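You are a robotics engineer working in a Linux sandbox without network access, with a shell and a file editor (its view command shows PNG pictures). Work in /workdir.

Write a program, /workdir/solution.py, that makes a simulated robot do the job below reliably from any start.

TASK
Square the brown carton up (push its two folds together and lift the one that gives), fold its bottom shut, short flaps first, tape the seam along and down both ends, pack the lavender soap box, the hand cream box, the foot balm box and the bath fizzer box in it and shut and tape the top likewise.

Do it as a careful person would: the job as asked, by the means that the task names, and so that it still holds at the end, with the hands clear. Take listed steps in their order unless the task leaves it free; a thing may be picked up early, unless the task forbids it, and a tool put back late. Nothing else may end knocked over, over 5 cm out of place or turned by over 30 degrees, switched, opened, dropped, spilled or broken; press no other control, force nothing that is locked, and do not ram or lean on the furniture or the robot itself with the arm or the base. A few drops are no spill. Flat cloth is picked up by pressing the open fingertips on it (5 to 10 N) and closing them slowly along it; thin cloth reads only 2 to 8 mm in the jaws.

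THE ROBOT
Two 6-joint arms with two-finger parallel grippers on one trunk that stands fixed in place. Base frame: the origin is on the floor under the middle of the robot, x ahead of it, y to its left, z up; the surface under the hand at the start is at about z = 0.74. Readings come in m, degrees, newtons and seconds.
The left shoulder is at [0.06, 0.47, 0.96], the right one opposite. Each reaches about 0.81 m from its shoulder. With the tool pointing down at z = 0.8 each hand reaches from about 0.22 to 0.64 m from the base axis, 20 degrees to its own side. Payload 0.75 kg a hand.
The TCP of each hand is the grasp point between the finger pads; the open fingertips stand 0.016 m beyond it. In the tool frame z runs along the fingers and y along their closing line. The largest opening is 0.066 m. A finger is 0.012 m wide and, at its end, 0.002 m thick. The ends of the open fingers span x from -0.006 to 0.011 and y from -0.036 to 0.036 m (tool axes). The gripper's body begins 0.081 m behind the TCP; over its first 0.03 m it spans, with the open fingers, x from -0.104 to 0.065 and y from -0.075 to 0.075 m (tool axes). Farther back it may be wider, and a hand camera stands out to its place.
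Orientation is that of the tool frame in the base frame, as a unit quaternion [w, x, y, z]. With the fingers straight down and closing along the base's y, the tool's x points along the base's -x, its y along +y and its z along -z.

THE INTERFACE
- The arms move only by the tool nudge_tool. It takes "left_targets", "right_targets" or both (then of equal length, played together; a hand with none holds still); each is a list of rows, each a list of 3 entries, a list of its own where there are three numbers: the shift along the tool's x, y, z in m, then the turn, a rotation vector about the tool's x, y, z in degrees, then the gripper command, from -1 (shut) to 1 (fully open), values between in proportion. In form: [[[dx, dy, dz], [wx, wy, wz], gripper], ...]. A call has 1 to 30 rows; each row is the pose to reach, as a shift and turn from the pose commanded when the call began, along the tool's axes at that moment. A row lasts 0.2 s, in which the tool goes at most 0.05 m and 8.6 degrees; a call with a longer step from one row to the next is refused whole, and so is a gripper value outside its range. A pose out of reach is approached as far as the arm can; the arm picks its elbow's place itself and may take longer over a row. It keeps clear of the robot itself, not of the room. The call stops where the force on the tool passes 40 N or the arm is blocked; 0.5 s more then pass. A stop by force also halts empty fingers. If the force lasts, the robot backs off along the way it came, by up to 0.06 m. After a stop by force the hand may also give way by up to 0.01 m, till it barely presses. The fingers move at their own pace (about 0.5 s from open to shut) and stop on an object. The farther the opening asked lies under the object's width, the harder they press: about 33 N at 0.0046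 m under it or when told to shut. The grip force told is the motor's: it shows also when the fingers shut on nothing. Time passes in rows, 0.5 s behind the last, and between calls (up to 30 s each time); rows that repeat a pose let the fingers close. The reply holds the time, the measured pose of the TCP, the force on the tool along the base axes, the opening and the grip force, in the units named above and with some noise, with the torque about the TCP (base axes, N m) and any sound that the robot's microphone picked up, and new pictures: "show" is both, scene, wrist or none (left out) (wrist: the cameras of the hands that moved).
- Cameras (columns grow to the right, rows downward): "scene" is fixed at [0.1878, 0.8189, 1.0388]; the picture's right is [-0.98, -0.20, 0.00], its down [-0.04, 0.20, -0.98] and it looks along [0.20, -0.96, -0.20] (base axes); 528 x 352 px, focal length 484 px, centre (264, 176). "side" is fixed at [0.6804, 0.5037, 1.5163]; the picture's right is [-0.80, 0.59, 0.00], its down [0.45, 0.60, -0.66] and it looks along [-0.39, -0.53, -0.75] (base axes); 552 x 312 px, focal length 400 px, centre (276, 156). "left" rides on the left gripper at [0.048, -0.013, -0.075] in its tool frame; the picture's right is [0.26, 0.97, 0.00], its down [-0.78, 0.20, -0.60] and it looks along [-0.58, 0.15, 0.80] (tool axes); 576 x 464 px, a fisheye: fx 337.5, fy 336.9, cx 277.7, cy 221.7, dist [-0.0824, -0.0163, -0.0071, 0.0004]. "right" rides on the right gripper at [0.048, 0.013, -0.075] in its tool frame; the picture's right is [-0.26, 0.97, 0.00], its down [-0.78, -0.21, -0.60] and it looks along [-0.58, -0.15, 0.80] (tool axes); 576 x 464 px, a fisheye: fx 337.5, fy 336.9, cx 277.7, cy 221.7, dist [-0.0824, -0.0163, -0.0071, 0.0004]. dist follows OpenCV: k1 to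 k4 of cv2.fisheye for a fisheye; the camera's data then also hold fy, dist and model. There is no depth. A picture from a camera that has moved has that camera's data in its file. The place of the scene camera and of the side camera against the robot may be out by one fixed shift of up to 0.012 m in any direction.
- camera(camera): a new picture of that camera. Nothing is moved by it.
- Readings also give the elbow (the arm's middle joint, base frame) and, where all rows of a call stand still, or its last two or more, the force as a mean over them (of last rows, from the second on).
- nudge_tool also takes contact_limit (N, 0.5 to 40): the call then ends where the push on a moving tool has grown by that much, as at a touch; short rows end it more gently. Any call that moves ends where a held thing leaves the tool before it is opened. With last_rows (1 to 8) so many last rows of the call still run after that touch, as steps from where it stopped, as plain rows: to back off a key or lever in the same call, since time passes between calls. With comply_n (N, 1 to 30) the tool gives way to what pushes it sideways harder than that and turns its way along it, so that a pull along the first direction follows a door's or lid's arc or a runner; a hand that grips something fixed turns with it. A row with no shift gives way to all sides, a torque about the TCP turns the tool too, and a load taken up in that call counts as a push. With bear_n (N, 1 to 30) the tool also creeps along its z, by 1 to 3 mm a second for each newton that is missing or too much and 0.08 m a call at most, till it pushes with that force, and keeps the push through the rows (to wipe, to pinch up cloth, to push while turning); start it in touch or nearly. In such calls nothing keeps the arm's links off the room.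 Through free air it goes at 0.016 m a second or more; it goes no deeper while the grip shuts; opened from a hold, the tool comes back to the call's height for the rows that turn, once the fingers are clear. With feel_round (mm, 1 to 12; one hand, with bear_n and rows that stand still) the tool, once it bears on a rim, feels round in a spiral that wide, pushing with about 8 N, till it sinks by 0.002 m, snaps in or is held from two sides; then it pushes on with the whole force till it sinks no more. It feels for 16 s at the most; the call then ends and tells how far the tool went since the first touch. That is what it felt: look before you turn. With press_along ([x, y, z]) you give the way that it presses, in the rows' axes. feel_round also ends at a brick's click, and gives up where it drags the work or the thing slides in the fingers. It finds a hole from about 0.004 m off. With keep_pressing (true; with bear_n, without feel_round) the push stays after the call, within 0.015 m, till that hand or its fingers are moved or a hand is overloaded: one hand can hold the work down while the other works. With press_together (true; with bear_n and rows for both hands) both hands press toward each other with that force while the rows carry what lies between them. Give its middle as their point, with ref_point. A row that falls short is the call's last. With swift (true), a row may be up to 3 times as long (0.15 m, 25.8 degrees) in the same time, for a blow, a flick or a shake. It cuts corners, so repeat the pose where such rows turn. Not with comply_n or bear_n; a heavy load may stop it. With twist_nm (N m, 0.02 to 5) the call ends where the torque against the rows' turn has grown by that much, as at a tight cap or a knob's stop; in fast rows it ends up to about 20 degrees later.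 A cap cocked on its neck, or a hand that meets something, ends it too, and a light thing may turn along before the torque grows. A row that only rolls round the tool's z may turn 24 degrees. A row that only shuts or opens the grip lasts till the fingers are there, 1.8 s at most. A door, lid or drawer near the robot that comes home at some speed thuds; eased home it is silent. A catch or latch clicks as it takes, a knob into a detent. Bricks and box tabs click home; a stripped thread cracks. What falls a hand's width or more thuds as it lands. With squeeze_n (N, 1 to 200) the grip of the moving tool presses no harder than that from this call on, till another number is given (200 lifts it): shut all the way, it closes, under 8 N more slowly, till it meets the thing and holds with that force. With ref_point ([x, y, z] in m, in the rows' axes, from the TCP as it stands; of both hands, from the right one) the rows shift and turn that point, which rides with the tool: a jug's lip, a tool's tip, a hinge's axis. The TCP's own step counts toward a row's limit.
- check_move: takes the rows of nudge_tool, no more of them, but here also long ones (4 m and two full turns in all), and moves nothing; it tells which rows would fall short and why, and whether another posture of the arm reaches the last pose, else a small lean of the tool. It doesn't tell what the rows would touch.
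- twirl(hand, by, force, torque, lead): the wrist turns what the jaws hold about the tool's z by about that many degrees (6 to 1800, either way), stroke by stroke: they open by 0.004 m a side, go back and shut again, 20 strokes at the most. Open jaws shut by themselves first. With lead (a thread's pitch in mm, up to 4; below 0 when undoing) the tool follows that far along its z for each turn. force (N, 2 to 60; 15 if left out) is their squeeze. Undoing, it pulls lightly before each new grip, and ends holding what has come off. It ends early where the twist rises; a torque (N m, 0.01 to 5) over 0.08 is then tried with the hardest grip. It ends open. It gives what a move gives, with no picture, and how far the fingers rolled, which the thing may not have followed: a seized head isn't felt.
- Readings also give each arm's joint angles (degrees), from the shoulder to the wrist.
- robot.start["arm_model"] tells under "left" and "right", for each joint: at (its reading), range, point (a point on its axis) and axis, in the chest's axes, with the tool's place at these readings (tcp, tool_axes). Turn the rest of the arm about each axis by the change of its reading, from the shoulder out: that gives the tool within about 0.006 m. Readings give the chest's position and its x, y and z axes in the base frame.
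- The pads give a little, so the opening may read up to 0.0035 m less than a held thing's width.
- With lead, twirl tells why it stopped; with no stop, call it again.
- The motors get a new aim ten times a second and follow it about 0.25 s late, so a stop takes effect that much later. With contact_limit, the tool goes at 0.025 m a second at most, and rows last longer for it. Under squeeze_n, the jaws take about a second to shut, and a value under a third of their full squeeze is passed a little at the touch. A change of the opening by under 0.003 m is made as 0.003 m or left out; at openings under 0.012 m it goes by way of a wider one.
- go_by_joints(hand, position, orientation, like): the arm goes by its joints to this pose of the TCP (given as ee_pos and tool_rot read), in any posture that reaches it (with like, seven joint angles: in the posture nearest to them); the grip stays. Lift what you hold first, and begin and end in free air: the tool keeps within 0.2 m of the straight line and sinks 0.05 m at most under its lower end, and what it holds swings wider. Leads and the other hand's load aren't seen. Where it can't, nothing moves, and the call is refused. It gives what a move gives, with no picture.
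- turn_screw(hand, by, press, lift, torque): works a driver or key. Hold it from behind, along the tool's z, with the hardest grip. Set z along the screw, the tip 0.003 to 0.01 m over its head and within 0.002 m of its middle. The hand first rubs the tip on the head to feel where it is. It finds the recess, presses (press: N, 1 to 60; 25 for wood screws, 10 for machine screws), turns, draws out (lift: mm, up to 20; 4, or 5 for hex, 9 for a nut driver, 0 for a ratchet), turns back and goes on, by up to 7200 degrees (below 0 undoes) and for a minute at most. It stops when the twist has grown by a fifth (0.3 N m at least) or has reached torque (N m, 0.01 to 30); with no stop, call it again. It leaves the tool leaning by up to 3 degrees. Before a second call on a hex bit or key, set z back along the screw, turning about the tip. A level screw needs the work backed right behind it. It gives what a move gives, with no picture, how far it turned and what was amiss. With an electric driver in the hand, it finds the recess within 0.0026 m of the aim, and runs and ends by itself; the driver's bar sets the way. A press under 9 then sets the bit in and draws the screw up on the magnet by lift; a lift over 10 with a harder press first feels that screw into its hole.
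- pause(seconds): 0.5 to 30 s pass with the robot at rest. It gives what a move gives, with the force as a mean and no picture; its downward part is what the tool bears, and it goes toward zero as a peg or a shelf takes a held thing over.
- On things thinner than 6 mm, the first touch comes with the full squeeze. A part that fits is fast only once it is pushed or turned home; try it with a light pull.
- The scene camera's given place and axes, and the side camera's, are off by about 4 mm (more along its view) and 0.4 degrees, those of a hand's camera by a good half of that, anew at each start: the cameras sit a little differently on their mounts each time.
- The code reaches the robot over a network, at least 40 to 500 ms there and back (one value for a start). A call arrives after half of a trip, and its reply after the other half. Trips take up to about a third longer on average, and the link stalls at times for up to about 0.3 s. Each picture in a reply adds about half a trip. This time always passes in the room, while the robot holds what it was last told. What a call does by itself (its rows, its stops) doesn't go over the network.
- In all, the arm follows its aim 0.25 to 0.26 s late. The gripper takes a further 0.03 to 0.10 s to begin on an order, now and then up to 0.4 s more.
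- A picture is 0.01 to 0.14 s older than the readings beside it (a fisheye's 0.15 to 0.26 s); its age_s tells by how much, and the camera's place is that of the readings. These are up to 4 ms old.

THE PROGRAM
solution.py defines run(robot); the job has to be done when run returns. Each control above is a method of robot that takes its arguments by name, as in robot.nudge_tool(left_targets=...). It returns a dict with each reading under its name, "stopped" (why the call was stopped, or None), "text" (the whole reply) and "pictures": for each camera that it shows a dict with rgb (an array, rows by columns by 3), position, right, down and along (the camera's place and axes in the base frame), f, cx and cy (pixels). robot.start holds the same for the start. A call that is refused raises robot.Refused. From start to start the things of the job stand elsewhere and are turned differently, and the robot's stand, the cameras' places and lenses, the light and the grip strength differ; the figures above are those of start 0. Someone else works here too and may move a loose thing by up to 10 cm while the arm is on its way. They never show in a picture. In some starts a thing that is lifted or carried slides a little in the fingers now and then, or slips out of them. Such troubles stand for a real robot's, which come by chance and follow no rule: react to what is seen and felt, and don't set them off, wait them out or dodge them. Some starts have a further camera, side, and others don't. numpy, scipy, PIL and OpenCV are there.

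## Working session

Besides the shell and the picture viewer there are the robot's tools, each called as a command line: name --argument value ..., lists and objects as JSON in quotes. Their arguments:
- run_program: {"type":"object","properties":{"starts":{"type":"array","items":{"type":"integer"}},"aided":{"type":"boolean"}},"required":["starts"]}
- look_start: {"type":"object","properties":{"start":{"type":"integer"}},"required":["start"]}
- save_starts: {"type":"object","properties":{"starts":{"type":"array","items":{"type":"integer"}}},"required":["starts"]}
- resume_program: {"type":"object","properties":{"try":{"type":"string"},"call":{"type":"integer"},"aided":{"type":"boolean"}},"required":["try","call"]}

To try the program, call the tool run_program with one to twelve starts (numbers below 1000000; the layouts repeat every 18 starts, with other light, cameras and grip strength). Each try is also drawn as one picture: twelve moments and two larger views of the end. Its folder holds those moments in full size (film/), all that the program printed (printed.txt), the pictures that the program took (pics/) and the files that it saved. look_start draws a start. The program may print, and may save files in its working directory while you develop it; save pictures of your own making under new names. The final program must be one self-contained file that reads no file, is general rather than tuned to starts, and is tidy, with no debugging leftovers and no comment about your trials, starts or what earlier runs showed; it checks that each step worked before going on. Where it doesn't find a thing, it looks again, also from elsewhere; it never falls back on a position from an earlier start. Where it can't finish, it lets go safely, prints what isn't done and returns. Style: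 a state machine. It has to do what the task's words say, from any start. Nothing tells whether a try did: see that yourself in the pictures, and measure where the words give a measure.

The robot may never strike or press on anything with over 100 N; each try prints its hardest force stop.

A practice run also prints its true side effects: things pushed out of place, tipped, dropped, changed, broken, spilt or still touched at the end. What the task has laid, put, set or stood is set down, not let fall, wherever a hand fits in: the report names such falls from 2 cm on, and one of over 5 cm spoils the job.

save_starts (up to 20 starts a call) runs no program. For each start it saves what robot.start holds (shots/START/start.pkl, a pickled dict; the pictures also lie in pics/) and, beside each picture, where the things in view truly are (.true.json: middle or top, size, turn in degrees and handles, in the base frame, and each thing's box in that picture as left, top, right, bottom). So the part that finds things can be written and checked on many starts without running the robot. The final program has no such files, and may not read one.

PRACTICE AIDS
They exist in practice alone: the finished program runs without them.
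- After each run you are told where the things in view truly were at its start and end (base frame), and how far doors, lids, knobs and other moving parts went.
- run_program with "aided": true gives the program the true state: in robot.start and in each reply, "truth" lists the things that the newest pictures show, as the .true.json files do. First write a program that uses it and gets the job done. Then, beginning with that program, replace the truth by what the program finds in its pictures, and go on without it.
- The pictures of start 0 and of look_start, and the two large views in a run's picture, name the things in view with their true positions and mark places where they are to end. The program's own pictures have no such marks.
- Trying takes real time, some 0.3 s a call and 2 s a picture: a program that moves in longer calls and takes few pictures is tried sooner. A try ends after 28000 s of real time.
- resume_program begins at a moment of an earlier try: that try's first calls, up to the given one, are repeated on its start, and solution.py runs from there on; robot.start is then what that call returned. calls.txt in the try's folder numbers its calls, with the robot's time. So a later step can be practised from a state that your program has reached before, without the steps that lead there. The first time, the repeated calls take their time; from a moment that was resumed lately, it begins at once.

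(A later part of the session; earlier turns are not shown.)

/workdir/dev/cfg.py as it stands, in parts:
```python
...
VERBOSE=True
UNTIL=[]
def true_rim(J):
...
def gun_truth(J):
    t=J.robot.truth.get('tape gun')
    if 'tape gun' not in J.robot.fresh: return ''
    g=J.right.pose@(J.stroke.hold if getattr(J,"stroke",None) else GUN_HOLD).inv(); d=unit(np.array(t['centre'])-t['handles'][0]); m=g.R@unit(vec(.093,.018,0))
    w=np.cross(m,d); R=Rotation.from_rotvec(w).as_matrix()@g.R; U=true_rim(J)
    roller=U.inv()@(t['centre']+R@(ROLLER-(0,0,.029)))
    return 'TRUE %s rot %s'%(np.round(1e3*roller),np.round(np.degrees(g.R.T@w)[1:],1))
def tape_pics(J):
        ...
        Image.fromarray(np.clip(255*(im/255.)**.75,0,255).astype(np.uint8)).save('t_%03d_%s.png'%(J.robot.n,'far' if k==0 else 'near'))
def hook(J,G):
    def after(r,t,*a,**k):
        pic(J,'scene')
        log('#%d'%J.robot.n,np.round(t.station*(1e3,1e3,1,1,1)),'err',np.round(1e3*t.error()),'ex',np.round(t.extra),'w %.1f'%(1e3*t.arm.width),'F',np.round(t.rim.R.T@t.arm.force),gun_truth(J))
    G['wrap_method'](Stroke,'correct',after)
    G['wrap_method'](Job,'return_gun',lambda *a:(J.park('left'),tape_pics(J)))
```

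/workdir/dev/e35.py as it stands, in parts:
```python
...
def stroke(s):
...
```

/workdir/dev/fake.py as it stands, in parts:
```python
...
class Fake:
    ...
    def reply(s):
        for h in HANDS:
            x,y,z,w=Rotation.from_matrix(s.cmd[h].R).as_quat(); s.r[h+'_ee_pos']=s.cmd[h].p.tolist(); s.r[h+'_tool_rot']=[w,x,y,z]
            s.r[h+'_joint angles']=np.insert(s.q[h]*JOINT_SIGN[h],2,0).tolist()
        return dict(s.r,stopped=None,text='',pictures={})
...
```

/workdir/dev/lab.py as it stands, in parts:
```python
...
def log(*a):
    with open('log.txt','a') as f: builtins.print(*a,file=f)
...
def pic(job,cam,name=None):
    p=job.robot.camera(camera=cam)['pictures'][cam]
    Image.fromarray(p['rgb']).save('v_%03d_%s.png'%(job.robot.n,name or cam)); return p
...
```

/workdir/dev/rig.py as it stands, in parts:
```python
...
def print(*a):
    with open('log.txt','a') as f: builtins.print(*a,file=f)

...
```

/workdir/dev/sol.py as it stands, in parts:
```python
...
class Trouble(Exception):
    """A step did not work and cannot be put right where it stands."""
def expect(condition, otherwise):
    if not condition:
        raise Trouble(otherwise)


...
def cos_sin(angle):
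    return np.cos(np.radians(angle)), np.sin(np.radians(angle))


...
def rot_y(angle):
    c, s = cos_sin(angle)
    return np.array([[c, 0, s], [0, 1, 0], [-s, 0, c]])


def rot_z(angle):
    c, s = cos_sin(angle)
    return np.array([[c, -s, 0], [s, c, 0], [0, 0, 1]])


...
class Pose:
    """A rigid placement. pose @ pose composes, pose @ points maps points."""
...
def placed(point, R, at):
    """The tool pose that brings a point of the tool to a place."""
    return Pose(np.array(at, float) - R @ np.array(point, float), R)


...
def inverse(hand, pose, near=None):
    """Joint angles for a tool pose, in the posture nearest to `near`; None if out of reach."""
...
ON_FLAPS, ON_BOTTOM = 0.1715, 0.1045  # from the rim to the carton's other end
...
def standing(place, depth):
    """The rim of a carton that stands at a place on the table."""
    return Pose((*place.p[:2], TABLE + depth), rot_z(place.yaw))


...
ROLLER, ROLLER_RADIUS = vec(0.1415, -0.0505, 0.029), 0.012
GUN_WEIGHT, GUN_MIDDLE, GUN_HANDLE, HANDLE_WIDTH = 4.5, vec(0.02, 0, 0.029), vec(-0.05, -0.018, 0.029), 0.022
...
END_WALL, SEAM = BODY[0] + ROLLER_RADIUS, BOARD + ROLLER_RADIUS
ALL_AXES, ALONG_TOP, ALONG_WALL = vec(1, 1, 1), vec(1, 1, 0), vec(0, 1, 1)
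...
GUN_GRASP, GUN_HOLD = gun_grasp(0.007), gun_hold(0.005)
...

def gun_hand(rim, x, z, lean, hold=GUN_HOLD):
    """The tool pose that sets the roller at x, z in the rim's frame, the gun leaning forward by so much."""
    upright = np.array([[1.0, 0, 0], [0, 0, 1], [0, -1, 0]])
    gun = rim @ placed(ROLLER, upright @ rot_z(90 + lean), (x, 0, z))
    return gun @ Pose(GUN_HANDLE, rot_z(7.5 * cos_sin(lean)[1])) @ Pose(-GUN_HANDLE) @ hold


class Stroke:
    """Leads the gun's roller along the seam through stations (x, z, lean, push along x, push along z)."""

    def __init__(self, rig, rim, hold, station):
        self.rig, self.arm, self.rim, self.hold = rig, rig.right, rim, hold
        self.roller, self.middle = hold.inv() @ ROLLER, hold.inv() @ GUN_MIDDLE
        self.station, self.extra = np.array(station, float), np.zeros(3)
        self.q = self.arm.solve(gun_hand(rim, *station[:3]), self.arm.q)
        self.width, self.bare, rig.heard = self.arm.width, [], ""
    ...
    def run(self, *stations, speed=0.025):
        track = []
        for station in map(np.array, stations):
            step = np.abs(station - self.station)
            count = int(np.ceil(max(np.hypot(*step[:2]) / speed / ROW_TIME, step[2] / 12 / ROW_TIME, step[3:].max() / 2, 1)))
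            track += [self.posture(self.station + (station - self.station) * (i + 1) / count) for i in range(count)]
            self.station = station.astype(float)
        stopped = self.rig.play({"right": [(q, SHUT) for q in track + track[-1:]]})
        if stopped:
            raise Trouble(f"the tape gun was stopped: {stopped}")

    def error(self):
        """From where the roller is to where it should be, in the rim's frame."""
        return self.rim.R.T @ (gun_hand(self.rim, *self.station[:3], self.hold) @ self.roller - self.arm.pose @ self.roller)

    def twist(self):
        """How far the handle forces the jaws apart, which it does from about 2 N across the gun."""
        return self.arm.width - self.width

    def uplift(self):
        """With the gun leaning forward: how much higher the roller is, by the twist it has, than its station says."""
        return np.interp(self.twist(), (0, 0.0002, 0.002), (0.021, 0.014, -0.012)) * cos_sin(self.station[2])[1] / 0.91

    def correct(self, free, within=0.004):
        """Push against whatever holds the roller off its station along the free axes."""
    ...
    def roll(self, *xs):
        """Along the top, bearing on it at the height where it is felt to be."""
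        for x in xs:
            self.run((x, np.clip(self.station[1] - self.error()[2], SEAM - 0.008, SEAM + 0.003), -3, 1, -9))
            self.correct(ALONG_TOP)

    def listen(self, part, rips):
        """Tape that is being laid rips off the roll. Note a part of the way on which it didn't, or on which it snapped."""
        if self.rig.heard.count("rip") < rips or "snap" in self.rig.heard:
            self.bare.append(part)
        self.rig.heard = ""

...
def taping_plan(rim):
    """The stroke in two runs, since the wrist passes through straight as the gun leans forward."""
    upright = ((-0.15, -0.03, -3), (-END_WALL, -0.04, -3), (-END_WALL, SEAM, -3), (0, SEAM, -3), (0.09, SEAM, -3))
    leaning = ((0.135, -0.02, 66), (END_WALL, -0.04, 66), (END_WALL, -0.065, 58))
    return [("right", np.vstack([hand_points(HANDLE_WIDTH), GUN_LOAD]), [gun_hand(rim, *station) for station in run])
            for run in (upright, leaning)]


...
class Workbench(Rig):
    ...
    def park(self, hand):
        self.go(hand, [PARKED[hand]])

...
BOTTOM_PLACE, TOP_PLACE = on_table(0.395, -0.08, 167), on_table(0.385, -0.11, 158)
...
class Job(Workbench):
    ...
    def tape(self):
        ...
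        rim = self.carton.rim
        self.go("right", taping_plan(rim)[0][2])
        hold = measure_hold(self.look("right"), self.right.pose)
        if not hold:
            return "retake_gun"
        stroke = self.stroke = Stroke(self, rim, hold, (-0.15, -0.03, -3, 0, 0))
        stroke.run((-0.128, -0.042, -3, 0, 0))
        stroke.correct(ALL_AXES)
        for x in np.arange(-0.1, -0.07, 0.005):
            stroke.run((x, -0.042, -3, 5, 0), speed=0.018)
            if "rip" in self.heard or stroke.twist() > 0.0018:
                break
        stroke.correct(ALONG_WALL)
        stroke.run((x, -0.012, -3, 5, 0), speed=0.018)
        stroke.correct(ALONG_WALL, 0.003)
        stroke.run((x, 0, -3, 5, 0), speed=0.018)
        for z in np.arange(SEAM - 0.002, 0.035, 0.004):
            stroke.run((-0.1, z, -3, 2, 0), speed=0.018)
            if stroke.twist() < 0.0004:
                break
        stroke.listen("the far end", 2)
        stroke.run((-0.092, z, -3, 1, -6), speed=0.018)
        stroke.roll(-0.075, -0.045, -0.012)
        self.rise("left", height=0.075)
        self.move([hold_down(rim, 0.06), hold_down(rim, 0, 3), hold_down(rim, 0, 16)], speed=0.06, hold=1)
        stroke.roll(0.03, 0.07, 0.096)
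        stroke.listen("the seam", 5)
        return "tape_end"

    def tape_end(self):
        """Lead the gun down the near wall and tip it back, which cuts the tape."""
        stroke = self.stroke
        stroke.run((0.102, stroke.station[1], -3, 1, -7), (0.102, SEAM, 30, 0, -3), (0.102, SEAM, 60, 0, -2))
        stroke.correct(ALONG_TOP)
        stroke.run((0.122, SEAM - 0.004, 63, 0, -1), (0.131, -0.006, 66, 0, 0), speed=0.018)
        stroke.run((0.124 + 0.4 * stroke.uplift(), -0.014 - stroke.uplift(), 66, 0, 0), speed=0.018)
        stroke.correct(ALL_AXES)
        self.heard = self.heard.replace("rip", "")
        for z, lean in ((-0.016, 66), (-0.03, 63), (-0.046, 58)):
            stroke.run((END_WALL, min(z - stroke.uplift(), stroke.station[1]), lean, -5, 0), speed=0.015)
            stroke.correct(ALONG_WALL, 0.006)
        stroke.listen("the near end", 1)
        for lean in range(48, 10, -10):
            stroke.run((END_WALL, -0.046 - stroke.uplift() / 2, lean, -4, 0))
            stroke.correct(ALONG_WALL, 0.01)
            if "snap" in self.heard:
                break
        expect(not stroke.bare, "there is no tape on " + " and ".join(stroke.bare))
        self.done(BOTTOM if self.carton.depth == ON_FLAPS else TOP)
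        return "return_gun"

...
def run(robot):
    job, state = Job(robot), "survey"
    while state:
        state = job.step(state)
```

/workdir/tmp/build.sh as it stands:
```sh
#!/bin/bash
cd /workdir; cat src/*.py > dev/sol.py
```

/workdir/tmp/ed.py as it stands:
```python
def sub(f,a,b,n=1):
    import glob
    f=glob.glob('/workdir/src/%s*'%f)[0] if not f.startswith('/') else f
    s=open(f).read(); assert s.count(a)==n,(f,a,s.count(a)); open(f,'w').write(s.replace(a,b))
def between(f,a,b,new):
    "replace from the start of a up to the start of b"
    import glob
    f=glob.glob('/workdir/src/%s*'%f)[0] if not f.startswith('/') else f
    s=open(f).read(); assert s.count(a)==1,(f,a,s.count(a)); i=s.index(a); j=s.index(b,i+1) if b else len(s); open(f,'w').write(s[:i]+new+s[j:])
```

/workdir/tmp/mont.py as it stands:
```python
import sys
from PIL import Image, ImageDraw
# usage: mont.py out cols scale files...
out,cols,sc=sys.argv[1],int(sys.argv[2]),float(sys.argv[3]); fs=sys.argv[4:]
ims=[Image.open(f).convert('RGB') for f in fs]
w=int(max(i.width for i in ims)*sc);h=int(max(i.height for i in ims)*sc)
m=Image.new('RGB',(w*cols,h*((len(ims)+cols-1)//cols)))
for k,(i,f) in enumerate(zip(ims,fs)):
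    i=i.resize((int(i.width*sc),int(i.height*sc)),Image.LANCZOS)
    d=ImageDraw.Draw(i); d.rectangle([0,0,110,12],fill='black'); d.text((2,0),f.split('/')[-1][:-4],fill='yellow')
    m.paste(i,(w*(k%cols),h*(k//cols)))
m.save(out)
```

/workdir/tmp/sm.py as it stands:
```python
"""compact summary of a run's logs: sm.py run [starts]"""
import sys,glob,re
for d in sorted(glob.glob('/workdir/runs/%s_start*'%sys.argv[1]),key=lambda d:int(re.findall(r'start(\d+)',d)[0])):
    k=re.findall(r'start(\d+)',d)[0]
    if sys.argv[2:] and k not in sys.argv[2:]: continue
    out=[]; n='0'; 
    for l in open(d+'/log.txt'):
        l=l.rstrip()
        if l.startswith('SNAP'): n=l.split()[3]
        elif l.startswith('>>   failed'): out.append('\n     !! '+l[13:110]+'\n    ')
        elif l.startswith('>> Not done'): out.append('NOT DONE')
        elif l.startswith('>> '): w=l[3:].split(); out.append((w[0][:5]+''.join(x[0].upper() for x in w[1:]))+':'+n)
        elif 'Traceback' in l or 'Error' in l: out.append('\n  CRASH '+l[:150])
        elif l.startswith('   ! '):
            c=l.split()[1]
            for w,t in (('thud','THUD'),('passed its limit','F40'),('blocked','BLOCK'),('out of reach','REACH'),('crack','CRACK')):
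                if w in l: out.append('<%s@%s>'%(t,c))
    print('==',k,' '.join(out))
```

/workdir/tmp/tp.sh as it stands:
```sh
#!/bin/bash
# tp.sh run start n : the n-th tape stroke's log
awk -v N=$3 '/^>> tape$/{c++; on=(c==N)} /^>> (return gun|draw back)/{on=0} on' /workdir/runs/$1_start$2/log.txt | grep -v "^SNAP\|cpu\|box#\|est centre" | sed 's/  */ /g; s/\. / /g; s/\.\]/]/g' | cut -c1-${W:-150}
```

```bash
cd /workdir; for a in "4 1" "7 1" "9 1"; do echo "=== $a"; W=130 bash tmp/tp.sh 079 $a | grep -v "^ ! .* rip$" | head -18; done
```

```text
=== 4 1
>> tape
#303 [-128 -42 -3 0 0] err [ 0 1 -0] ex [ 1 1 -1] w 21.7 F [-5 -4 -5] TRUE [-124 -1 -41] rot [ 0.7 -0.6]
#305 [-100 -42 -3 5 0] err [ 3 1 -1] ex [ 0 1 -1] w 22.4 F [-13 -5 -3] TRUE [-115 1 -44] rot [-0.1 4.2]
#307 [-100 -12 -3 5 0] err [0 1 3] ex [ 0 1 -1] w 22.7 F [-8 -2 -6] TRUE [-116 -1 -17] rot [0.6 5.2]
#315 [-75 10 -3 1 -9] err [ 3 -1 15] ex [ 4 -3 0] w 24.1 F [-12 -5 -3] TRUE [-115 5 -11] rot [-1.2 10.6]
#320 [-45 8 -3 1 -9] err [ 0 3 11] ex [ 9 -4 0] w 28.0 F [-16 -5 -2] TRUE [-112 5 -9] rot [-4.9 17.9]
#324 [-12 8 -3 1 -9] err [ 1 -3 10] ex [10 -1 0] w 31.1 F [-12 -3 -3] TRUE [-112 7 -4] rot [-7.7 22.6]
#332 [30 8 -3 1 -9] err [-6 2 12] ex [ 2 -4 0] w 25.2 F [-5 -4 -6] TRUE [-84 63 -20] rot [-5.8 13.3]
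#338 [70 8 -3 1 -9] err [ 3 2 11] ex [10 -4 0] w 29.4 F [-13 -7 -2] TRUE [-84 62 -14] rot [-7.5 20.3]
 ! 339 stopped in row 5 (right hand): the arm was blocked; the commanded pose is now the measured one
 TROUBLE the tape gun was stopped: stopped in row 5 (right hand): the arm was blocked; the commanded pose is now the measured one 
#339 t=704.0 l e[16.3 -3.1 35.3] 5.7° F[-2.3 1 3.1] w66.1 r e[-1.1 -1.6 5.4] 0.8° F[ 0.3 -2.6 -6.1] w27.6
>> failed: the tape gun was stopped: stopped in row 5 (right hand): the arm was blocked; the commanded pose is now the measured on
=== 7 1
>> tape
#283 [-128 -42 -3 0 0] err [ 1 3 -4] ex [0 0 0] w 21.7 F [-12 -7 -2] TRUE [-125 -5 -34] rot [ 0.6 -1.4]
#288 [-90 -42 -3 5 0] err [ 1 2 -1] ex [ 0 1 -1] w 22.6 F [-12 -6 -3] TRUE [-115 -7 -43] rot [1.2 7 ]
#291 [-90 -12 -3 5 0] err [-1 -1 -1] ex [0 2 1] w 22.9 F [-6 -2 -6] TRUE [-116 -4 -14] rot [1.4 7.7]
#300 [-75 10 -3 1 -9] err [ 3 -0 15] ex [ 5 -3 0] w 23.9 F [-13 -7 -3] TRUE [-115 -8 -10] rot [ 2 10.3]
#306 [-45 8 -3 1 -9] err [ 2 -1 12] ex [10 -3 0] w 28.8 F [-13 -1 -4] TRUE [-116 -3 -10] rot [-0.9 17.6]
#312 [-12 8 -3 1 -9] err [ 9 -2 12] ex [10 -3 0] w 33.5 F [-17 -3 -3] TRUE [-113 -4 -7] rot [-2.7 21.5]
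#320 [30 8 -3 1 -9] err [-3 -1 13] ex [ 1 -5 0] w 23.6 F [-3 -1 -7] TRUE [-75 77 -21] rot [-4.4 10.7]
#326 [70 8 -3 1 -9] err [ 4 1 11] ex [10 -4 0] w 28.8 F [-12 -5 -4] TRUE [-74 72 -16] rot [-5 17.6]
 ! 328 stopped in row 2 (right hand): the arm was blocked; the commanded pose is now the measured one
 TROUBLE the tape gun was stopped: stopped in row 2 (right hand): the arm was blocked; the commanded pose is now the measured one 
#328 t=647.2 l e[14.9 -3.4 33.6] 5.3° F[-0.2 -0.1 0.8] w65.4 r e[-1.3 -1.7 5.6] 0.8° F[ 4.2 -0.4 -3.4] w26.4
>> failed: the tape gun was stopped: stopped in row 2 (right hand): the arm was blocked; the commanded pose is now the measured on
=== 9 1
>> tape
#316 [-128 -42 -3 0 0] err [2 0 0] ex [ 1 0 -1] w 19.8 F [-11 -8 -3] TRUE [-130 -3 -36] rot [ 1 -0.8]
#318 [-100 -42 -3 5 0] err [ 3 -1 -0] ex [ 0 0 -1] w 20.2 F [-13 -6 -4] TRUE [-115 -4 -38] rot [1.5 3.1]
#320 [-100 -12 -3 5 0] err [ 1 -1 0] ex [ 0 0 -1] w 20.2 F [-5 -0 -7] TRUE [-116 -4 -9] rot [1.5 3.6]
#328 [-75 8 -3 1 -9] err [ 4 -0 13] ex [ 4 -6 -0] w 22.9 F [-13 -6 -4] TRUE [-116 -2 -4] rot [ 0.1 10 ]
#334 [-45 8 -3 1 -9] err [ 2 1 13] ex [ 9 -4 0] w 28.6 F [-16 -4 -2] TRUE [-112 -1 -5] rot [-1.9 17.1]
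#340 [-12 8 -3 1 -9] err [ 5 -0 12] ex [10 -4 0] w 34.2 F [-17 -5 -1] TRUE [-112 3 -4] rot [-5.4 22.9]
#347 [30 8 -3 1 -9] err [-4 2 12] ex [ 1 -7 0] w 22.2 F [-4 -2 -5] TRUE [-78 63 -19] rot [-5.7 8.1]
#353 [70 8 -3 1 -9] err [ 5 -0 11] ex [ 7 -7 0] w 25.9 F [-10 -3 -6] TRUE [-77 56 -17] rot [-4.1 15.1]
#359 [96 8 -3 1 -9] err [ 7 -0 12] ex [10 -5 0] w 31.7 F [-13 -7 -5] TRUE [-79 52 -15] rot [-4.1 20.7]
>> tape end
 ! 361 heard: snap
#366 [102 16 60 0 -2] err [-2 0 4] ex [-1 -3 0] w 19.0 F [-2 5 -3] TRUE [-23 78 20] rot [-17.9 -1.3]
#373 [132 -35 66 0 0] err [ 2 1 -3] ex [ -1 -6 -10] w 20.6 F [0 0 2] TRUE [-3 75 13] rot [-18.1 6.5]
#377 [115 -35 66 -5 0] err [7 1 5] ex [ 0 -7 -6] w 18.6 F [ 2 -4 -8] TRUE [ 19 121 -12] rot [-32.8 1 ]
#380 [115 -51 63 -5 0] err [12 -1 -3] ex [ 0 -6 -7] w 18.6 F [ 2 -3 -2] TRUE [ 16 128 -15] rot [-34 1.9]
#386 [115 -67 58 -5 0] err [13 1 -8] ex [ 0 -10 -10] w 18.6 F [-0 -2 0] TRUE [ 18 133 -21] rot [-36.5 2.7]
#389 [115 -56 48 -4 0] err [17 -7 -1] ex [ 0 -1 -2] w 18.6 F [ 1 -4 -5] TRUE [ 9 136 -27] rot [-34.1 0.7]
```

```bash
cd /workdir; for a in "3 2" "10 2" "8 2"; do echo "=== $a"; W=130 bash tmp/tp.sh 079 $a | sed -n '/tape end/,$p' | grep -v "TROUBLE\|failed\| t="; done; echo === 11 1;  W=130 bash tmp/tp.sh 079 11 1 | head -12; ls runs/079_start*/t_*
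```

```text
=== 3 2
>> tape end
#653 [102 16 60 0 -2] err [-2 4 1] ex [-0 -2 0] w 21.6 F [-3 4 -3] TRUE [89 2 35] rot [-2.2 0.6]
#658 [132 -35 66 0 0] err [-1 1 0] ex [ 1 1 -1] w 21.6 F [-0 -0 -2] TRUE [122 3 -12] rot [-2.1 0.3]
#660 [115 -37 66 -5 0] err [ 3 -2 2] ex [ 0 1 -1] w 22.3 F [ 7 -3 -8] TRUE [118 26 -39] rot [-8.3 -7.1]
#662 [115 -37 63 -5 0] err [ 4 -3 2] ex [ 0 1 -1] w 22.3 F [ 7 -4 -8] TRUE [118 28 -40] rot [-9 -7.3]
#664 [115 -53 58 -5 0] err [ 9 -2 1] ex [ 0 1 -1] w 22.3 F [ 7 -4 -7] TRUE [119 37 -56] rot [-11.6 -7.9]
 ! 665 heard: snap
#666 [115 -49 48 -4 0] err [10 -2 -1] ex [ 0 1 -1] w 22.3 F [ 5 -5 -8] TRUE [120 38 -51] rot [-11.6 -8 ]
=== 10 2
>> tape end
#631 [102 16 60 0 -2] err [-3 -1 5] ex [1 2 0] w 21.7 F [-0 1 -3] TRUE [98 5 25] rot [ 0.2 -1 ]
#634 [132 -35 66 0 0] err [ 1 2 -2] ex [1 2 0] w 21.7 F [-0 2 -2] TRUE [124 3 -18] rot [ 0.3 -1 ]
 ! 635 heard: rip
#636 [115 -37 66 -5 0] err [-6 1 4] ex [0 2 0] w 21.7 F [ 8 -2 -8] TRUE [117 4 -28] rot [ 0.1 -2.1]
 ! 637 heard: rip
#638 [115 -51 63 -5 0] err [-2 1 1] ex [0 2 0] w 22.3 F [ 9 -4 -7] TRUE [116 6 -47] rot [-0.7 -4.3]
 ! 639 heard: snap, rip
#640 [115 -54 58 -5 0] err [-1 2 1] ex [0 2 0] w 22.3 F [ 8 -4 -8] TRUE [118 8 -52] rot [-1.4 -4.9]
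 ! 641 heard: snap, rip
#642 [115 -50 48 -4 0] err [1 1 1] ex [0 2 0] w 22.6 F [ 7 -4 -7] TRUE [119 8 -51] rot [-1.4 -5.4]
=== 8 2
>> tape end
#655 [102 16 60 0 -2] err [ 0 -1 5] ex [0 0 0] w 21.7 F [-2 3 -2] TRUE [89 7 27] rot [-0.9 -0.9]
#659 [132 -35 66 0 0] err [ 0 -1 0] ex [ 1 2 -0] w 21.7 F [-1 2 -2] TRUE [122 6 -18] rot [-0.6 -1.3]
 ! 660 heard: rip
#661 [115 -37 66 -5 0] err [-4 1 6] ex [ 0 2 -0] w 22.2 F [ 8 -4 -8] TRUE [117 5 -39] rot [-1.1 -5.9]
#663 [115 -40 63 -5 0] err [2 0 2] ex [ 0 2 -0] w 23.0 F [ 7 -3 -8] TRUE [117 10 -46] rot [-2.3 -8.2]
 ! 664 heard: snap, rip
#665 [115 -44 58 -5 0] err [ 3 -0 1] ex [ 0 2 -0] w 23.0 F [ 7 -4 -8] TRUE [118 11 -51] rot [-2.2 -8.7]
#667 [115 -45 48 -4 0] err [6 0 0] ex [ 0 2 -0] w 23.0 F [ 5 -5 -7] TRUE [118 10 -53] rot [-2.1 -8.7]
 ! 668 heard: snap
#669 [115 -45 38 -4 0] err [ 6 1 -2] ex [ 0 2 -0] w 23.0 F [ 4 -5 -6] TRUE [123 10 -50] rot [-1.9 -8.9]
=== 11 1
>> tape
#324 [-128 -42 -3 0 0] err [ 1 1 -3] ex [0 0 0] w 21.8 F [-11 -7 -2] TRUE [-125 -3 -37] rot [ 0.5 -0.5]
#328 [-95 -42 -3 5 0] err [-3 4 -2] ex [ 0 1 -1] w 23.7 F [-12 -5 -4] TRUE [-116 -6 -43] rot [0.4 7.6]
#330 [-95 -12 -3 5 0] err [-5 1 3] ex [ 0 1 -1] w 24.1 F [-5 -2 -7] TRUE [-115 -3 -19] rot [0.3 7.7]
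 ! 333 heard: rip
 ! 334 heard: rip
#336 [-75 16 -3 1 -9] err [-2 -2 0] ex [-0 -1 -0] w 21.8 F [-5 -3 2] TRUE [-73 -5 14] rot [2 0.9]
 ! 337 heard: rip
#338 [-45 16 -3 1 -9] err [-1 -0 0] ex [-0 -1 -0] w 21.8 F [-7 -5 5] TRUE [-44 -5 14] rot [1.7 0.7]
 ! 339 heard: rip
#340 [-12 16 -3 1 -9] err [ 1 -2 0] ex [-0 -1 -0] w 21.8 F [-7 -5 5] TRUE [-13 -3 14] rot [1.7 0.7]
 ! 343 heard: rip
runs/079_start10/t_348_far.png
runs/079_start10/t_353_near.png
runs/079_start2/t_347_far.png
runs/079_start2/t_352_near.png
runs/079_start2/t_694_far.png
runs/079_start2/t_698_near.png
runs/079_start3/t_376_far.png
runs/079_start3/t_381_near.png
runs/079_start6/t_369_far.png
runs/079_start6/t_374_near.png
runs/079_start8/t_379_far.png
runs/079_start8/t_384_near.png
```

```bash
cd /workdir
for s in 2 3 6 8 10 11; do echo -n "s$s: "; grep "TRUE" runs/079_start$s/log.txt | sed 's/  */ /g; s/\[ /[/g; s/\. / /g' | awk '{ if ($0 ~ /\[-128 /) printf "\n  "; if ($0 ~ /\[(-128|-75|96|102|132) /) {match($0,/TRUE.*/); printf "%s; ", substr($0,RSTART+5)} }' | head -3 | cut -c1-200; echo; done; python3 tmp/sm.py 079 3 10| cut -c200-420 | head -3
```

```text
s2: 
  [-130 -7 -42.] rot [0.5 -0.4]; [-77 -2 14.] rot [0.3 -0.3]; [100 3 15.] rot [-0.9 -1.2]; [91 5 24.] rot [-0.9 -1.8]; [122 3 -19.] rot [-0.7 -2.6]; 
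  [-129 -1 -38.] rot [0.8 -0.5]; [-75 5 15.] rot [0.2 -0.8]; [96 3 15.] rot [0.1 -1.4]; [88 4 27.] rot [-0 -2.2]; [120 -2 -14.] rot [0.1 -2.1]; 

s3: 
  [-125 5 -38.] rot [-0.8 -0.6]; [-78 1 14.] rot [1.4 1.3]; [94 2 15.] rot [0.8 1 ]; [83 4 28.] rot [-0.9 1.1]; [118 -4 -8.] rot [-0.2 1.4]; 
  [-126 0 -37.] rot [0.1 -0.1]; [-71 -7 15.] rot [2.5 3.2]; [88 2 14.] rot [-0.1 2 ]; [89 2 35.] rot [-2.2 0.6]; [122 3 -12.] rot [-2.1 0.3]; 

s6: 
  [-126 -7 -45.] rot [-0.5 -0.6]; [-71 -4 15.] rot [0 -1.]; [103 -3 15.] rot [-0.3 -1.5]; [89 -6 35.] rot [-0.5 -1.2]; [118 3 -25.] rot [-0.7 -1.9]; 

s8: 
  [-125 -2 -37.] rot [0.2 -0.4]; [-76 1 14.] rot [1.3 1 ]; [98 5 15.] rot [1 0.7]; [88 8 26.] rot [0.6 0.6]; [119 5 -12.] rot [0.5 0.7]; 
  [-126 -3 -35.] rot [0.4 -0.3]; [-78 -2 15.] rot [2 1.6]; [95 2 14.] rot [1.3 1.2]; [89 7 27.] rot [-0.9 -0.9]; [122 6 -18.] rot [-0.6 -1.3]; 

s10: 
  [-124 0 -40.] rot [-0.1 -1 ]; [-71 -4 13.] rot [1.5 0.7]; [98 -8 14.] rot [1.6 0.3]; [90 -4 22.] rot [1.7 0.5]; [117 -3 -16.] rot [1.7 0.7]; 
  [-124 -4 -36.] rot [0.3 -0.6]; [-72 3 14.] rot [0.2 -0.5]; [103 -0 15.] rot [-0.1 -1.2]; [98 5 25.] rot [0.2 -1 ]; [124 3 -18.] rot [0.3 -1 ]; 

s11: 
  [-125 -3 -37.] rot [0.5 -0.5]; [-73 -5 14.] rot [2 0.9]; [94 -1 14.] rot [1.8 0.4]; [91 1 29.] rot [0.8 0.5]; [121 -0 -14.] rot [0.6 -0.2]; 
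  [-126 -5 -41.] rot [0.4 -0.7]; [-71 -5 15.] rot [1.8 0.6]; [95 -6 14.] rot [2 1.4]; [88 -6 34.] rot [2.1 0.4]; [117 -6 -20.] rot [1.9 -1.4]; 

 pickB:449 setB:462 pickB:471 setB:485 pickB:494 setB:506 pickB:516 setB:528 foldSF:544 foldLF:575 fetchG:594 tape:613 tapeE:650 
```

```bash
cd /workdir; python3 tmp/mont.py tmp/m.png 2 1 runs/079_start2/t_347_far.png runs/079_start2/t_352_near.png runs/079_start2/t_694_far.png runs/079_start2/t_698_near.png runs/079_start8/t_379_far.png runs/079_start8/t_384_near.png
```

```text
(no output)
```

View /workdir/tmp/m.png

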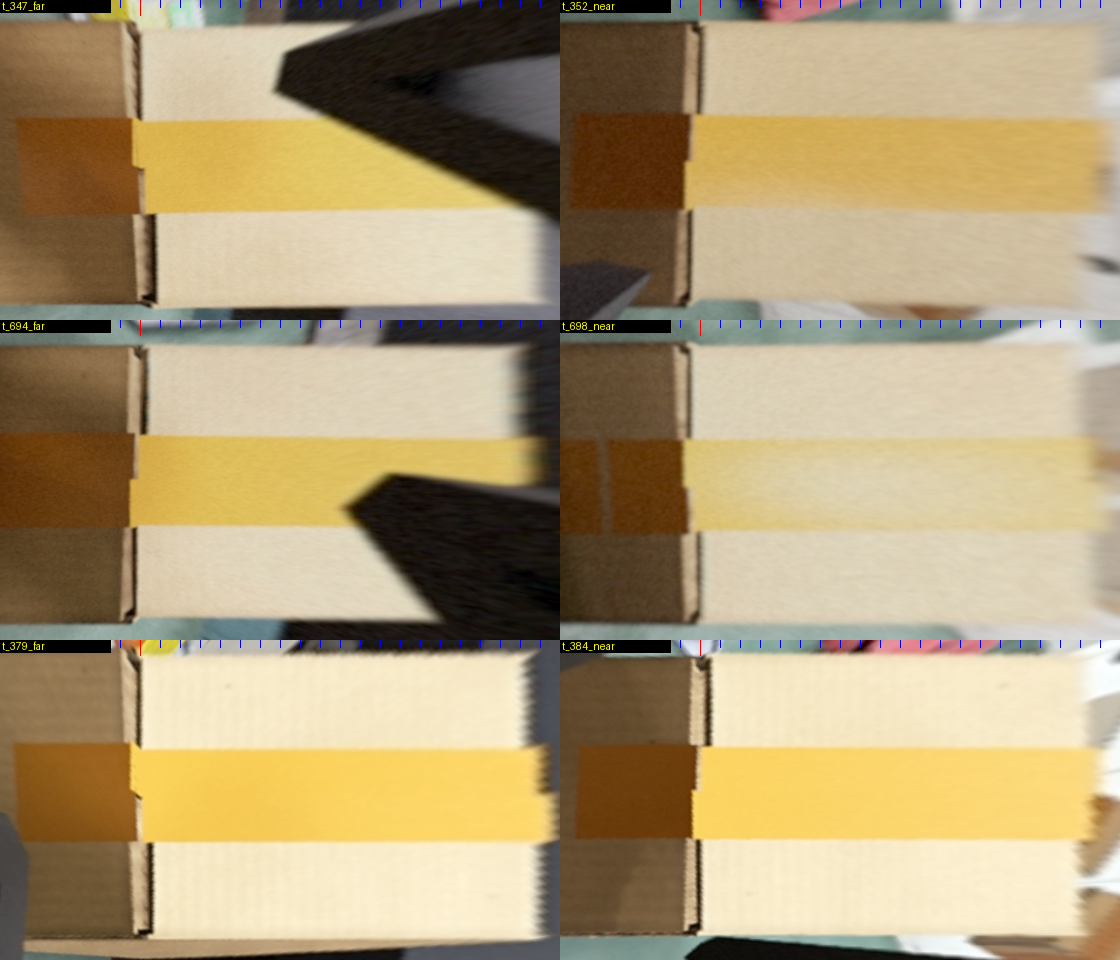

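```bash
cd /workdir; for a in "3 3" "3 4" "10 3" "11 2"; do echo "=== $a"; W=125 bash tmp/tp.sh 079 $a | sed -n '/tape end/,$p' | grep -v "TROUBLE\|failed\| t=\|tape end" | sed 's/ex \[[^]]*\] //; s/F \[[^]]*\] //' | head -9; done
```

```text
=== 3 3
#777 [102 16 60 0 -2] err [ 1 -0 3] w 21.6 TRUE [88 6 36] rot [-2.5 1.2]
#781 [132 -35 66 0 0] err [ 1 1 -2] w 21.6 TRUE [121 2 -9] rot [-2 0.6]
#783 [115 -37 66 -5 0] err [2 1 2] w 22.1 TRUE [118 20 -35] rot [-8 -5.9]
#785 [115 -40 63 -5 0] err [ 7 -1 0] w 22.1 TRUE [118 31 -38] rot [-11.1 -6.5]
#787 [115 -55 58 -5 0] err [ 8 -1 -1] w 22.3 TRUE [117 33 -53] rot [-11.3 -6.6]
 ! 788 heard: snap
#789 [115 -49 48 -4 0] err [ 9 -0 -0] w 22.3 TRUE [120 33 -49] rot [-11.6 -7.2]
=== 3 4
#943 [102 16 60 0 -2] err [ 0 -1 5] w 21.6 TRUE [92 5 24] rot [-1.5 -1.7]
#947 [132 -35 66 0 0] err [ 1 1 -1] w 21.6 TRUE [123 3 -19] rot [-1.6 -2 ]
 ! 948 heard: rip
#949 [115 -37 66 -5 0] err [-9 4 1] w 21.9 TRUE [118 3 -27] rot [-2.8 -2.8]
#951 [115 -43 63 -5 0] err [-5 2 2] w 22.3 TRUE [117 6 -37] rot [-3.4 -4.1]
 ! 952 heard: rip, snap, rip
#953 [115 -53 58 -5 0] err [-2 2 2] w 22.5 TRUE [117 13 -51] rot [-5 -4.9]
 ! 954 heard: snap, rip
#955 [115 -48 48 -4 0] err [1 0 1] w 22.8 TRUE [118 14 -49] rot [-4.8 -5.7]
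=== 10 3
#744 [102 16 60 0 -2] err [-1 -1 7] w 21.7 TRUE [88 0 26] rot [0.8 0.6]
#747 [132 -35 66 0 0] err [ 2 2 -3] w 21.7 TRUE [117 -3 -13] rot [0.7 0.5]
 ! 748 heard: rip
#749 [115 -37 66 -5 0] err [-14 5 2] w 21.7 TRUE [117 -3 -22] rot [0 0]
 ! 751 heard: rip
#752 [115 -51 63 -5 0] err [-6 -1 4] w 21.7 TRUE [118 -2 -39] rot [ 0 -0.4]
 ! 753 heard: snap, rip
#754 [115 -67 58 -5 0] err [-7 -2 1] w 21.7 TRUE [119 -1 -55] rot [ 0.1 -0.8]
#756 [115 -56 48 -4 0] err [-6 -1 4] w 21.7 TRUE [119 0 -53] rot [-0.7 -1.1]
=== 11 2
#477 [102 16 60 0 -2] err [ 0 1 -3] w 21.8 TRUE [88 -6 34] rot [2.1 0.4]
#481 [132 -35 66 0 0] err [ 1 2 -3] w 21.8 TRUE [117 -6 -20] rot [ 1.9 -1.4]
#483 [115 -37 66 -5 0] err [ 2 4 -4] w 24.1 TRUE [116 2 -48] rot [ -1.2 -10.1]
#485 [115 -37 63 -5 0] err [ 3 2 -4] w 24.4 TRUE [117 1 -51] rot [ -0.6 -10.8]
#487 [115 -37 58 -5 0] err [ 6 -0 -2] w 24.4 TRUE [117 3 -53] rot [ -0.5 -11 ]
#489 [115 -40 48 -4 0] err [10 -3 -4] w 24.4 TRUE [117 8 -55] rot [ -1.1 -10.9]
#491 [115 -41 38 -4 0] err [11 -2 -8] w 24.4 TRUE [121 7 -53] rot [ -1.5 -11 ]
#493 [115 -42 28 -4 0] err [12 0 -9] w 24.4 TRUE [127 9 -51] rot [ -2.9 -10.9]
#495 [115 -43 18 -4 0] err [ 7 2 -10] w 24.4 TRUE [139 13 -49] rot [ -4.9 -10.7]
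```

```bash
cd /workdir/tmp; cat > e3.py <<'E'
from ed import *
between('65_','def gun_hand(','class Stroke:','''def gun_hand(rim, x, z, lean, hold=GUN_HOLD):
    """The tool pose that sets the roller at x, z in the rim's frame, the gun leaning forward by so much.

    Leaning, it is set a little askew, so that pushing on it does not swivel it back in the fingers."""
    upright, part = np.array([[1.0, 0, 0], [0, 0, 1], [0, -1, 0]]), cos_sin(lean)[1]
    gun = rim @ placed(ROLLER, upright @ rot_z(90 + lean) @ rot_y(2.7 * max(part, 0)), (x, -0.004 * max(part, 0), z))
    return gun @ Pose(GUN_HANDLE, rot_z(7.5 * max(part, 0))) @ Pose(-GUN_HANDLE) @ hold


''')
sub('65_','''        if stopped:
            raise Trouble(f"the tape gun was stopped: {stopped}")
''','''        expect(not stopped, f"the tape gun was stopped: {stopped}")
''')
sub('65_','''            self.run((x, np.clip(self.station[1] - self.error()[2], SEAM - 0.008, SEAM + 0.003), -3, 1, -9))
            self.correct(ALONG_TOP)
''','''            self.run((x, np.clip(self.station[1] - self.error()[2], SEAM - 0.008, SEAM + 0.003), -3, 1, -8))
            expect(self.twist() < 0.0012, "the roller has caught on something")
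            self.correct(ALONG_TOP)
''')
between('80_','''        for x in np.arange(-0.1, -0.07, 0.005):''','''        stroke.roll(-0.075''','''        for x, lean in np.linspace((-0.1, -3), (-0.065, -13.5), 8):
            ripped = "rip" in self.heard
            stroke.run((x, -0.04, lean, 5, 0), speed=0.018)
            if ripped or stroke.twist() > 0.005:
                break
        stroke.correct(ALONG_WALL)
        stroke.run((x, -0.012, lean, 5, 0), speed=0.018)
        stroke.correct(ALONG_WALL, 0.003)
        stroke.run((x, 0.004, lean, 5, 0), (-0.1, 0.02, -3, 3, 0), (-0.098, 0.028, -3, 0, 0), speed=0.018)
        stroke.listen("the far end", 2)
        stroke.correct(ALL_AXES)
        stroke.run((-0.096, SEAM, -3, 1, -6), speed=0.018)
''')
between('80_','''        self.heard = self.heard.replace("rip", "")''','''        expect(not stroke.bare''','''        stroke.listen("the near edge", 0)
        for z, lean in ((-0.016, 66), (-0.03, 65), (-0.044, 62), (-0.044, 52), (-0.044, 42), (-0.044, 32), (-0.044, 22)):
            stroke.run((END_WALL, min(z - stroke.uplift(), stroke.station[1] + 0.01 * (lean < 60)), lean, -5, 0), speed=0.015)
            if "snap" in self.heard:
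                break
            stroke.correct(ALONG_WALL, 0.006)
        self.heard = self.heard.replace("snap", "") if z < -0.02 else self.heard
        stroke.listen("the near end", 1)
''')
sub('65_',"upright = ((-0.15, -0.03, -3), (-END_WALL, -0.04, -3),","upright = ((-0.15, -0.03, -3), (-0.085, -0.04, -8),")
sub('65_',"(END_WALL, -0.065, 58))","(END_WALL, -0.06, 62))")
between('/workdir/dev/cfg.py','def hook(J,G):',None,'''def hook(J,G):
    def after(r,t,*a,**k):
        pic(J,'scene')
        log('#%d'%J.robot.n,np.round(t.station*(1e3,1e3,1,1,1)).astype(int),'err',np.round(1e3*t.error()).astype(int),'w %.1f'%(1e3*t.arm.width),'G%.0f'%t.arm.reply['right_gripper_force'],'F',np.round(t.rim.R.T@t.arm.force).astype(int),gun_truth(J))
    G['wrap_method'](Stroke,EACH,after)
    G['wrap_method'](Job,'return_gun',lambda *a:(J.park('left'),tape_pics(J)))
''')
sub('/workdir/dev/cfg.py',"UNTIL=[]","UNTIL=['turn_over','clear_carton','draw_back']\nEACH='run'")
E
python3 e3.py; cd ..; bash tmp/build.sh; cat > tmp/tp.sh <<'E'
#!/bin/bash
# tp.sh run start n : the n-th tape stroke's log
awk -v N=$3 '/^>> tape$/{c++; on=(c==N)} /^>> (return gun|draw back)/{on=0} on' /workdir/runs/$1_start$2/log.txt | grep -v "^SNAP\|cpu\|box#\|est centre\|^>>\| t=" | sed 's/  */ /g; s/\. / /g; s/\.\]/]/g; s/\[ /[/g; s/ \]/]/g' | awk '/heard:/{sub(/.*heard: /,""); h=h" "$0; next} {print $0 (h?" <"h">":""); h=""}' | cut -c1-${W:-150}
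E
```

```text
(no output)
```

resume_program --try "079_start11" --call 319 --aided true

```text
start 11: the program ran to its end; ended at 683 s after 35 calls; force stops 0; side effects: care tray was pushed out of place; care carton back bottom is still touched; care carton front bottom is still touched; care gun is still touched; picture: runs/080_start11/film.png
truly, at the start (base frame, m): lavender soap box middle [0.397, 0.185, 0.759], turned 29.0 degrees; brown carton inside top [0.465, -0.063, 0.813], turned -143.0 degrees; hand cream box middle [0.361, 0.263, 0.761], turned 29.0 degrees; foot balm box middle [0.52, 0.247, 0.758], turned 29.0 degrees; bath fizzer box middle [0.486, 0.326, 0.769], turned 29.0 degrees; brown carton back bottom flap middle [0.328, -0.113, 0.751], turned to 0.0 degrees (shut 90.0, open 0.0); brown carton right bottom flap middle [0.306, -0.134, 0.744], turned to -0.0 degrees (shut 90.0, open 0.0); brown carton back wall middle [0.38, -0.182, 0.751], turned to 178.0 degrees (shut 90.0, open 0.0); brown carton right wall middle [0.356, -0.2, 0.744], turned to 2.0 degrees (shut 90.0, open 0.0); brown carton front bottom flap middle [0.44, -0.029, 0.742], turned to 0.0 degrees (shut 90.0, open 0.0); brown carton left bottom flap middle [0.467, -0.014, 0.748], turned to 0.0 degrees (shut 90.0, open 0.0); grey gift tray middle [0.437, 0.253, 0.746], turned 29.0 degrees; brown carton back top flap middle [0.432, -0.251, 0.751], turned to 0.0 degrees (shut 90.0, open 0.0); brown carton left wall middle [0.516, -0.08, 0.748], turned to 2.0 degrees (shut 90.0, open 0.0); brown carton right top flap middle [0.405, -0.266, 0.744], turned to -0.0 degrees (shut 90.0, open 0.0); brown carton front top flap middle [0.544, -0.167,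 0.742], turned to 0.0 degrees (shut 90.0, open 0.0)
truly, at the end (base frame, m): brown carton middle [0.374, -0.159, 0.861], turned -12.0 degrees; lavender soap box middle [0.404, 0.259, 0.759], turned 29.0 degrees; brown carton inside top [0.39, -0.089, 0.906], turned -12.0 degrees; hand cream box middle [0.367, 0.336, 0.761], turned 29.0 degrees; foot balm box middle [0.527, 0.323, 0.758], turned 29.0 degrees; bath fizzer box middle [0.492, 0.401, 0.769], turned 29.0 degrees; brown carton left bottom flap middle [0.325, -0.075, 0.899], turned to 105.6 degrees (shut 90.0, open 0.0); brown carton back bottom flap middle [0.4, -0.054, 0.912], turned to 90.8 degrees (shut 90.0, open 0.0); brown carton front bottom flap middle [0.382, -0.124, 0.911], turned to 91.1 degrees (shut 90.0, open 0.0); tape gun middle [0.518, -0.116, 1.052], turned -18.0 degrees; brown carton left wall middle [0.291, -0.067, 0.861], turned to 88.7 degrees (shut 90.0, open 0.0); brown carton back wall middle [0.408, -0.019, 0.861], turned to 91.3 degrees (shut 90.0, open 0.0); brown carton right bottom flap middle [0.456, -0.102, 0.903], turned to 98.9 degrees (shut 90.0, open 0.0); brown carton left top flap middle [0.291, -0.067, 0.779], turned to -0.0 degrees (shut 90.0, open 0.0); brown carton right wall middle [0.491, -0.11, 0.861], turned to 88.7 degrees (shut 90.0, open 0.0); brown carton back top flap middle [0.408, -0.018, 0.775], turned to -1.8 degrees (shut 90.0, open 0.0)
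truly, parts that move: brown carton back bottom flap turns from 90 (shut) to 0 (open) degrees: 0 at the start, -7.1 to 90.8 on the way, 90.8 at the end; brown carton right bottom flap turns from 90 (shut) to 0 (open) degrees: -0 at the start, -0 to 165.4 on the way, 98.9 at the end; brown carton back wall turns from 90 (shut) to 0 (open) degrees: 178 at the start, 45 to 178 on the way, 91.3 at the end; brown carton right wall turns from 90 (shut) to 0 (open) degrees: 2 at the start, 2 to 135 on the way, 88.7 at the end; brown carton front bottom flap turns from 90 (shut) to 0 (open) degrees: 0 at the start, -1.8 to 91.1 on the way, 91.1 at the end; brown carton left bottom flap turns from 90 (shut) to 0 (open) degrees: 0 at the start, 0 to 158.5 on the way, 105.6 at the end; brown carton back top flap turns from 90 (shut) to 0 (open) degrees: 0 at the start, -2.5 to 1.5 on the way, -1.8 at the end; brown carton left wall turns from 90 (shut) to 0 (open) degrees: 2 at the start, 2 to 135 on the way, 88.7 at the end
```

```bash
cd /workdir; sed 's/  */ /g; s/\. / /g; s/\.\]/]/g; s/\[ /[/g' runs/080_start11/log.txt | cut -c1-140 | head -40
```

```text
resumed tape 319
>> tape
#324 [-128 -42 -3 0 0] err [1 0 -3] w 21.8 G22 F [-11 -7 -2] TRUE [-127 -3 -37] rot [0.7 -0.4]
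#326 [-100 -40 -3 5 0] err [-4 5 -5] w 23.3 G22 F [-12 -5 -3] TRUE [-116 -8 -38] rot [0.6 6 ]
#328 [-95 -40 -4 5 0] err [-5 5 -5] w 23.7 G22 F [3 4 -6] TRUE [-116 -6 -40] rot [-0 7.6]
 ! 329 heard: rip
#330 [-90 -40 -6 5 0] err [-5 5 -5] w 24.1 G22 F [3 4 -6] TRUE [-115 -9 -41] rot [0.5 8.9]
#332 [-85 -40 -8 5 0] err [-3 6 -5] w 24.4 G22 F [4 4 -6] TRUE [-116 -7 -43] rot [-0.3 9.9]
#334 [-85 -40 -8 5 0] err [-4 0 -1] w 24.4 G22 F [3 3 -5] TRUE [-116 -1 -46] rot [0 10.1]
#336 [-85 -12 -8 5 0] err [-4 0 -1] w 24.4 G22 F [1 2 -7] TRUE [-115 -1 -17] rot [0.1 9.7]
#338 [-98 28 -3 0 0] err [3 -5 1] w 21.8 G22 F [0 0 -7] TRUE [-102 1 25] rot [1.5 0.7]
#340 [-98 28 -3 0 0] err [3 -3 0] w 21.8 G22 F [-4 -3 -3] TRUE [-102 -1 26] rot [1.4 0.4]
 ! 341 heard: rip
#342 [-96 16 -3 1 -6] err [9 -7 5] w 21.8 G22 F [-8 -3 4] TRUE [-108 4 7] rot [1.2 0.8]
#344 [-75 11 -3 1 -8] err [24 -21 20] w 22.9 G22 F [-13 -5 -1] TRUE [-114 9 -15] rot [3.8 4.6]
 ! 345 heard: rip
#346 [-75 11 -3 1 -8] err [4 -2 13] w 24.4 G22 F [-9 -4 -4] TRUE [-116 -2 -10] rot [0.5 10.3]
#348 [-75 11 -3 1 -8] err [3 0 12] w 24.4 G22 F [-9 -5 -4] TRUE [-114 -4 -9] rot [0.9 10.4]
#350 [-45 8 -3 1 -8] err [17 -4 11] w 26.3 G22 F [-14 -7 -2] TRUE [-117 0 -9] rot [0.6 14.7]
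 TROUBLE the roller has caught on something ['step', 'tape', 'roll', 'expect']
#350 t=681.6 l e[11.6 -6.6 37.2] 5.4° F[-0.1 1.5 21.5] w65.5 r e[20.4 -18.4 -6.4] 4.0° F[15.5 3.9 -2.2] w26.3
>> failed: the roller has caught on something
 cpu 1.9
 box#353 [0.391 -0.089 0.861] yaw -12.7 up [-0.002 -0.003 -1 ] rms 1.1 bbf=90 btf=-1 bw=91 fbf=91 lbf=105 ltf=0 lw=88 rbf=98 rw=88
 est centre [0.39 -0.088 0.861] yaw 168.1 skew 1.0 [90 84 89 83]
SNAP draw_back call 354 t 683.3
```

```bash
cd /workdir
cat > tmp/q2.py <<'E'
import sys; sys.path.insert(0,'/workdir/dev')
from sol import *
np.set_printoptions(precision=0,suppress=True,linewidth=170)
for place,d in ((BOTTOM_PLACE,ON_FLAPS),(TOP_PLACE,ON_BOTTOM)):
  rim=standing(place,d); print(place.yaw)
  for x,z in ((-.1,-.04),(-.1,SEAM),(0,SEAM),(.1,SEAM)):
    q=None; o=[]
    for lean in (-3,5,10,15,20,30,45,66):
        q=inverse('right',gun_hand(rim,x,z,lean),q); o.append('%d:%s'%(lean,np.round(q[3:]).astype(int)) if q is not None else '-')
    print(x,z,' '.join(o))
E
python3 tmp/q2.py | sed 's/  */ /g; s/\[ /[/g'
```

```text
167.0
-0.1 -0.04 -3:[51 60 113] 5:[50 50 106] 10:[50 43 102] 15:[50 36 97] 20:[51 29 92] 30:[58 15 77] 45:[10 -11 116] 66:[27 -45 88]
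-0.1 0.0155 -3:[46 67 123] 5:[44 57 116] 10:[43 50 112] 15:[41 44 108] 20:[40 37 105] 30:[36 22 101] 45:[99 -2 27] 66:[34 -35 79]
0 0.0155 -3:[46 55 122] 5:[41 46 120] 10:[37 40 120] 15:[32 34 121] 20:[25 28 124] 30:[-3 17 144] 45:[-87 19 219] 66:[-122 46 243]
0.1 0.0155 -3:[41 44 130] 5:[31 37 135] 10:[21 32 141] 15:[9 27 150] 20:[-8 25 162] 30:[-45 25 193] 45:[-83 37 222] 66:[-105 58 235]
158.0
-0.1 -0.04 -3:[61 45 99] 5:[62 35 92] 10:[65 29 86] 15:[69 22 79] 20:[78 15 67] 30:[155 8 -15] 45:[210 28 -77] 66:[218 61 -90]
-0.1 0.0155 -3:[53 50 110] 5:[52 41 105] 10:[51 34 102] 15:[50 27 100] 20:[48 20 98] 30:[42 5 98] 45:[47 -19 85] 66:[43 -52 81]
0 0.0155 -3:[53 39 113] 5:[47 29 115] 10:[40 23 118] 15:[29 17 127] 20:[6 11 147] 30:[-73 13 221] 45:[-106 33 247] 66:[-117 60 251]
0.1 0.0155 -3:[45 27 128] 5:[24 19 145] 10:[1 16 166] 15:[-28 16 191] 20:[-51 19 212] 30:[-77 30 233] 45:[-92 48 242] 66:[-101 68 243]
```

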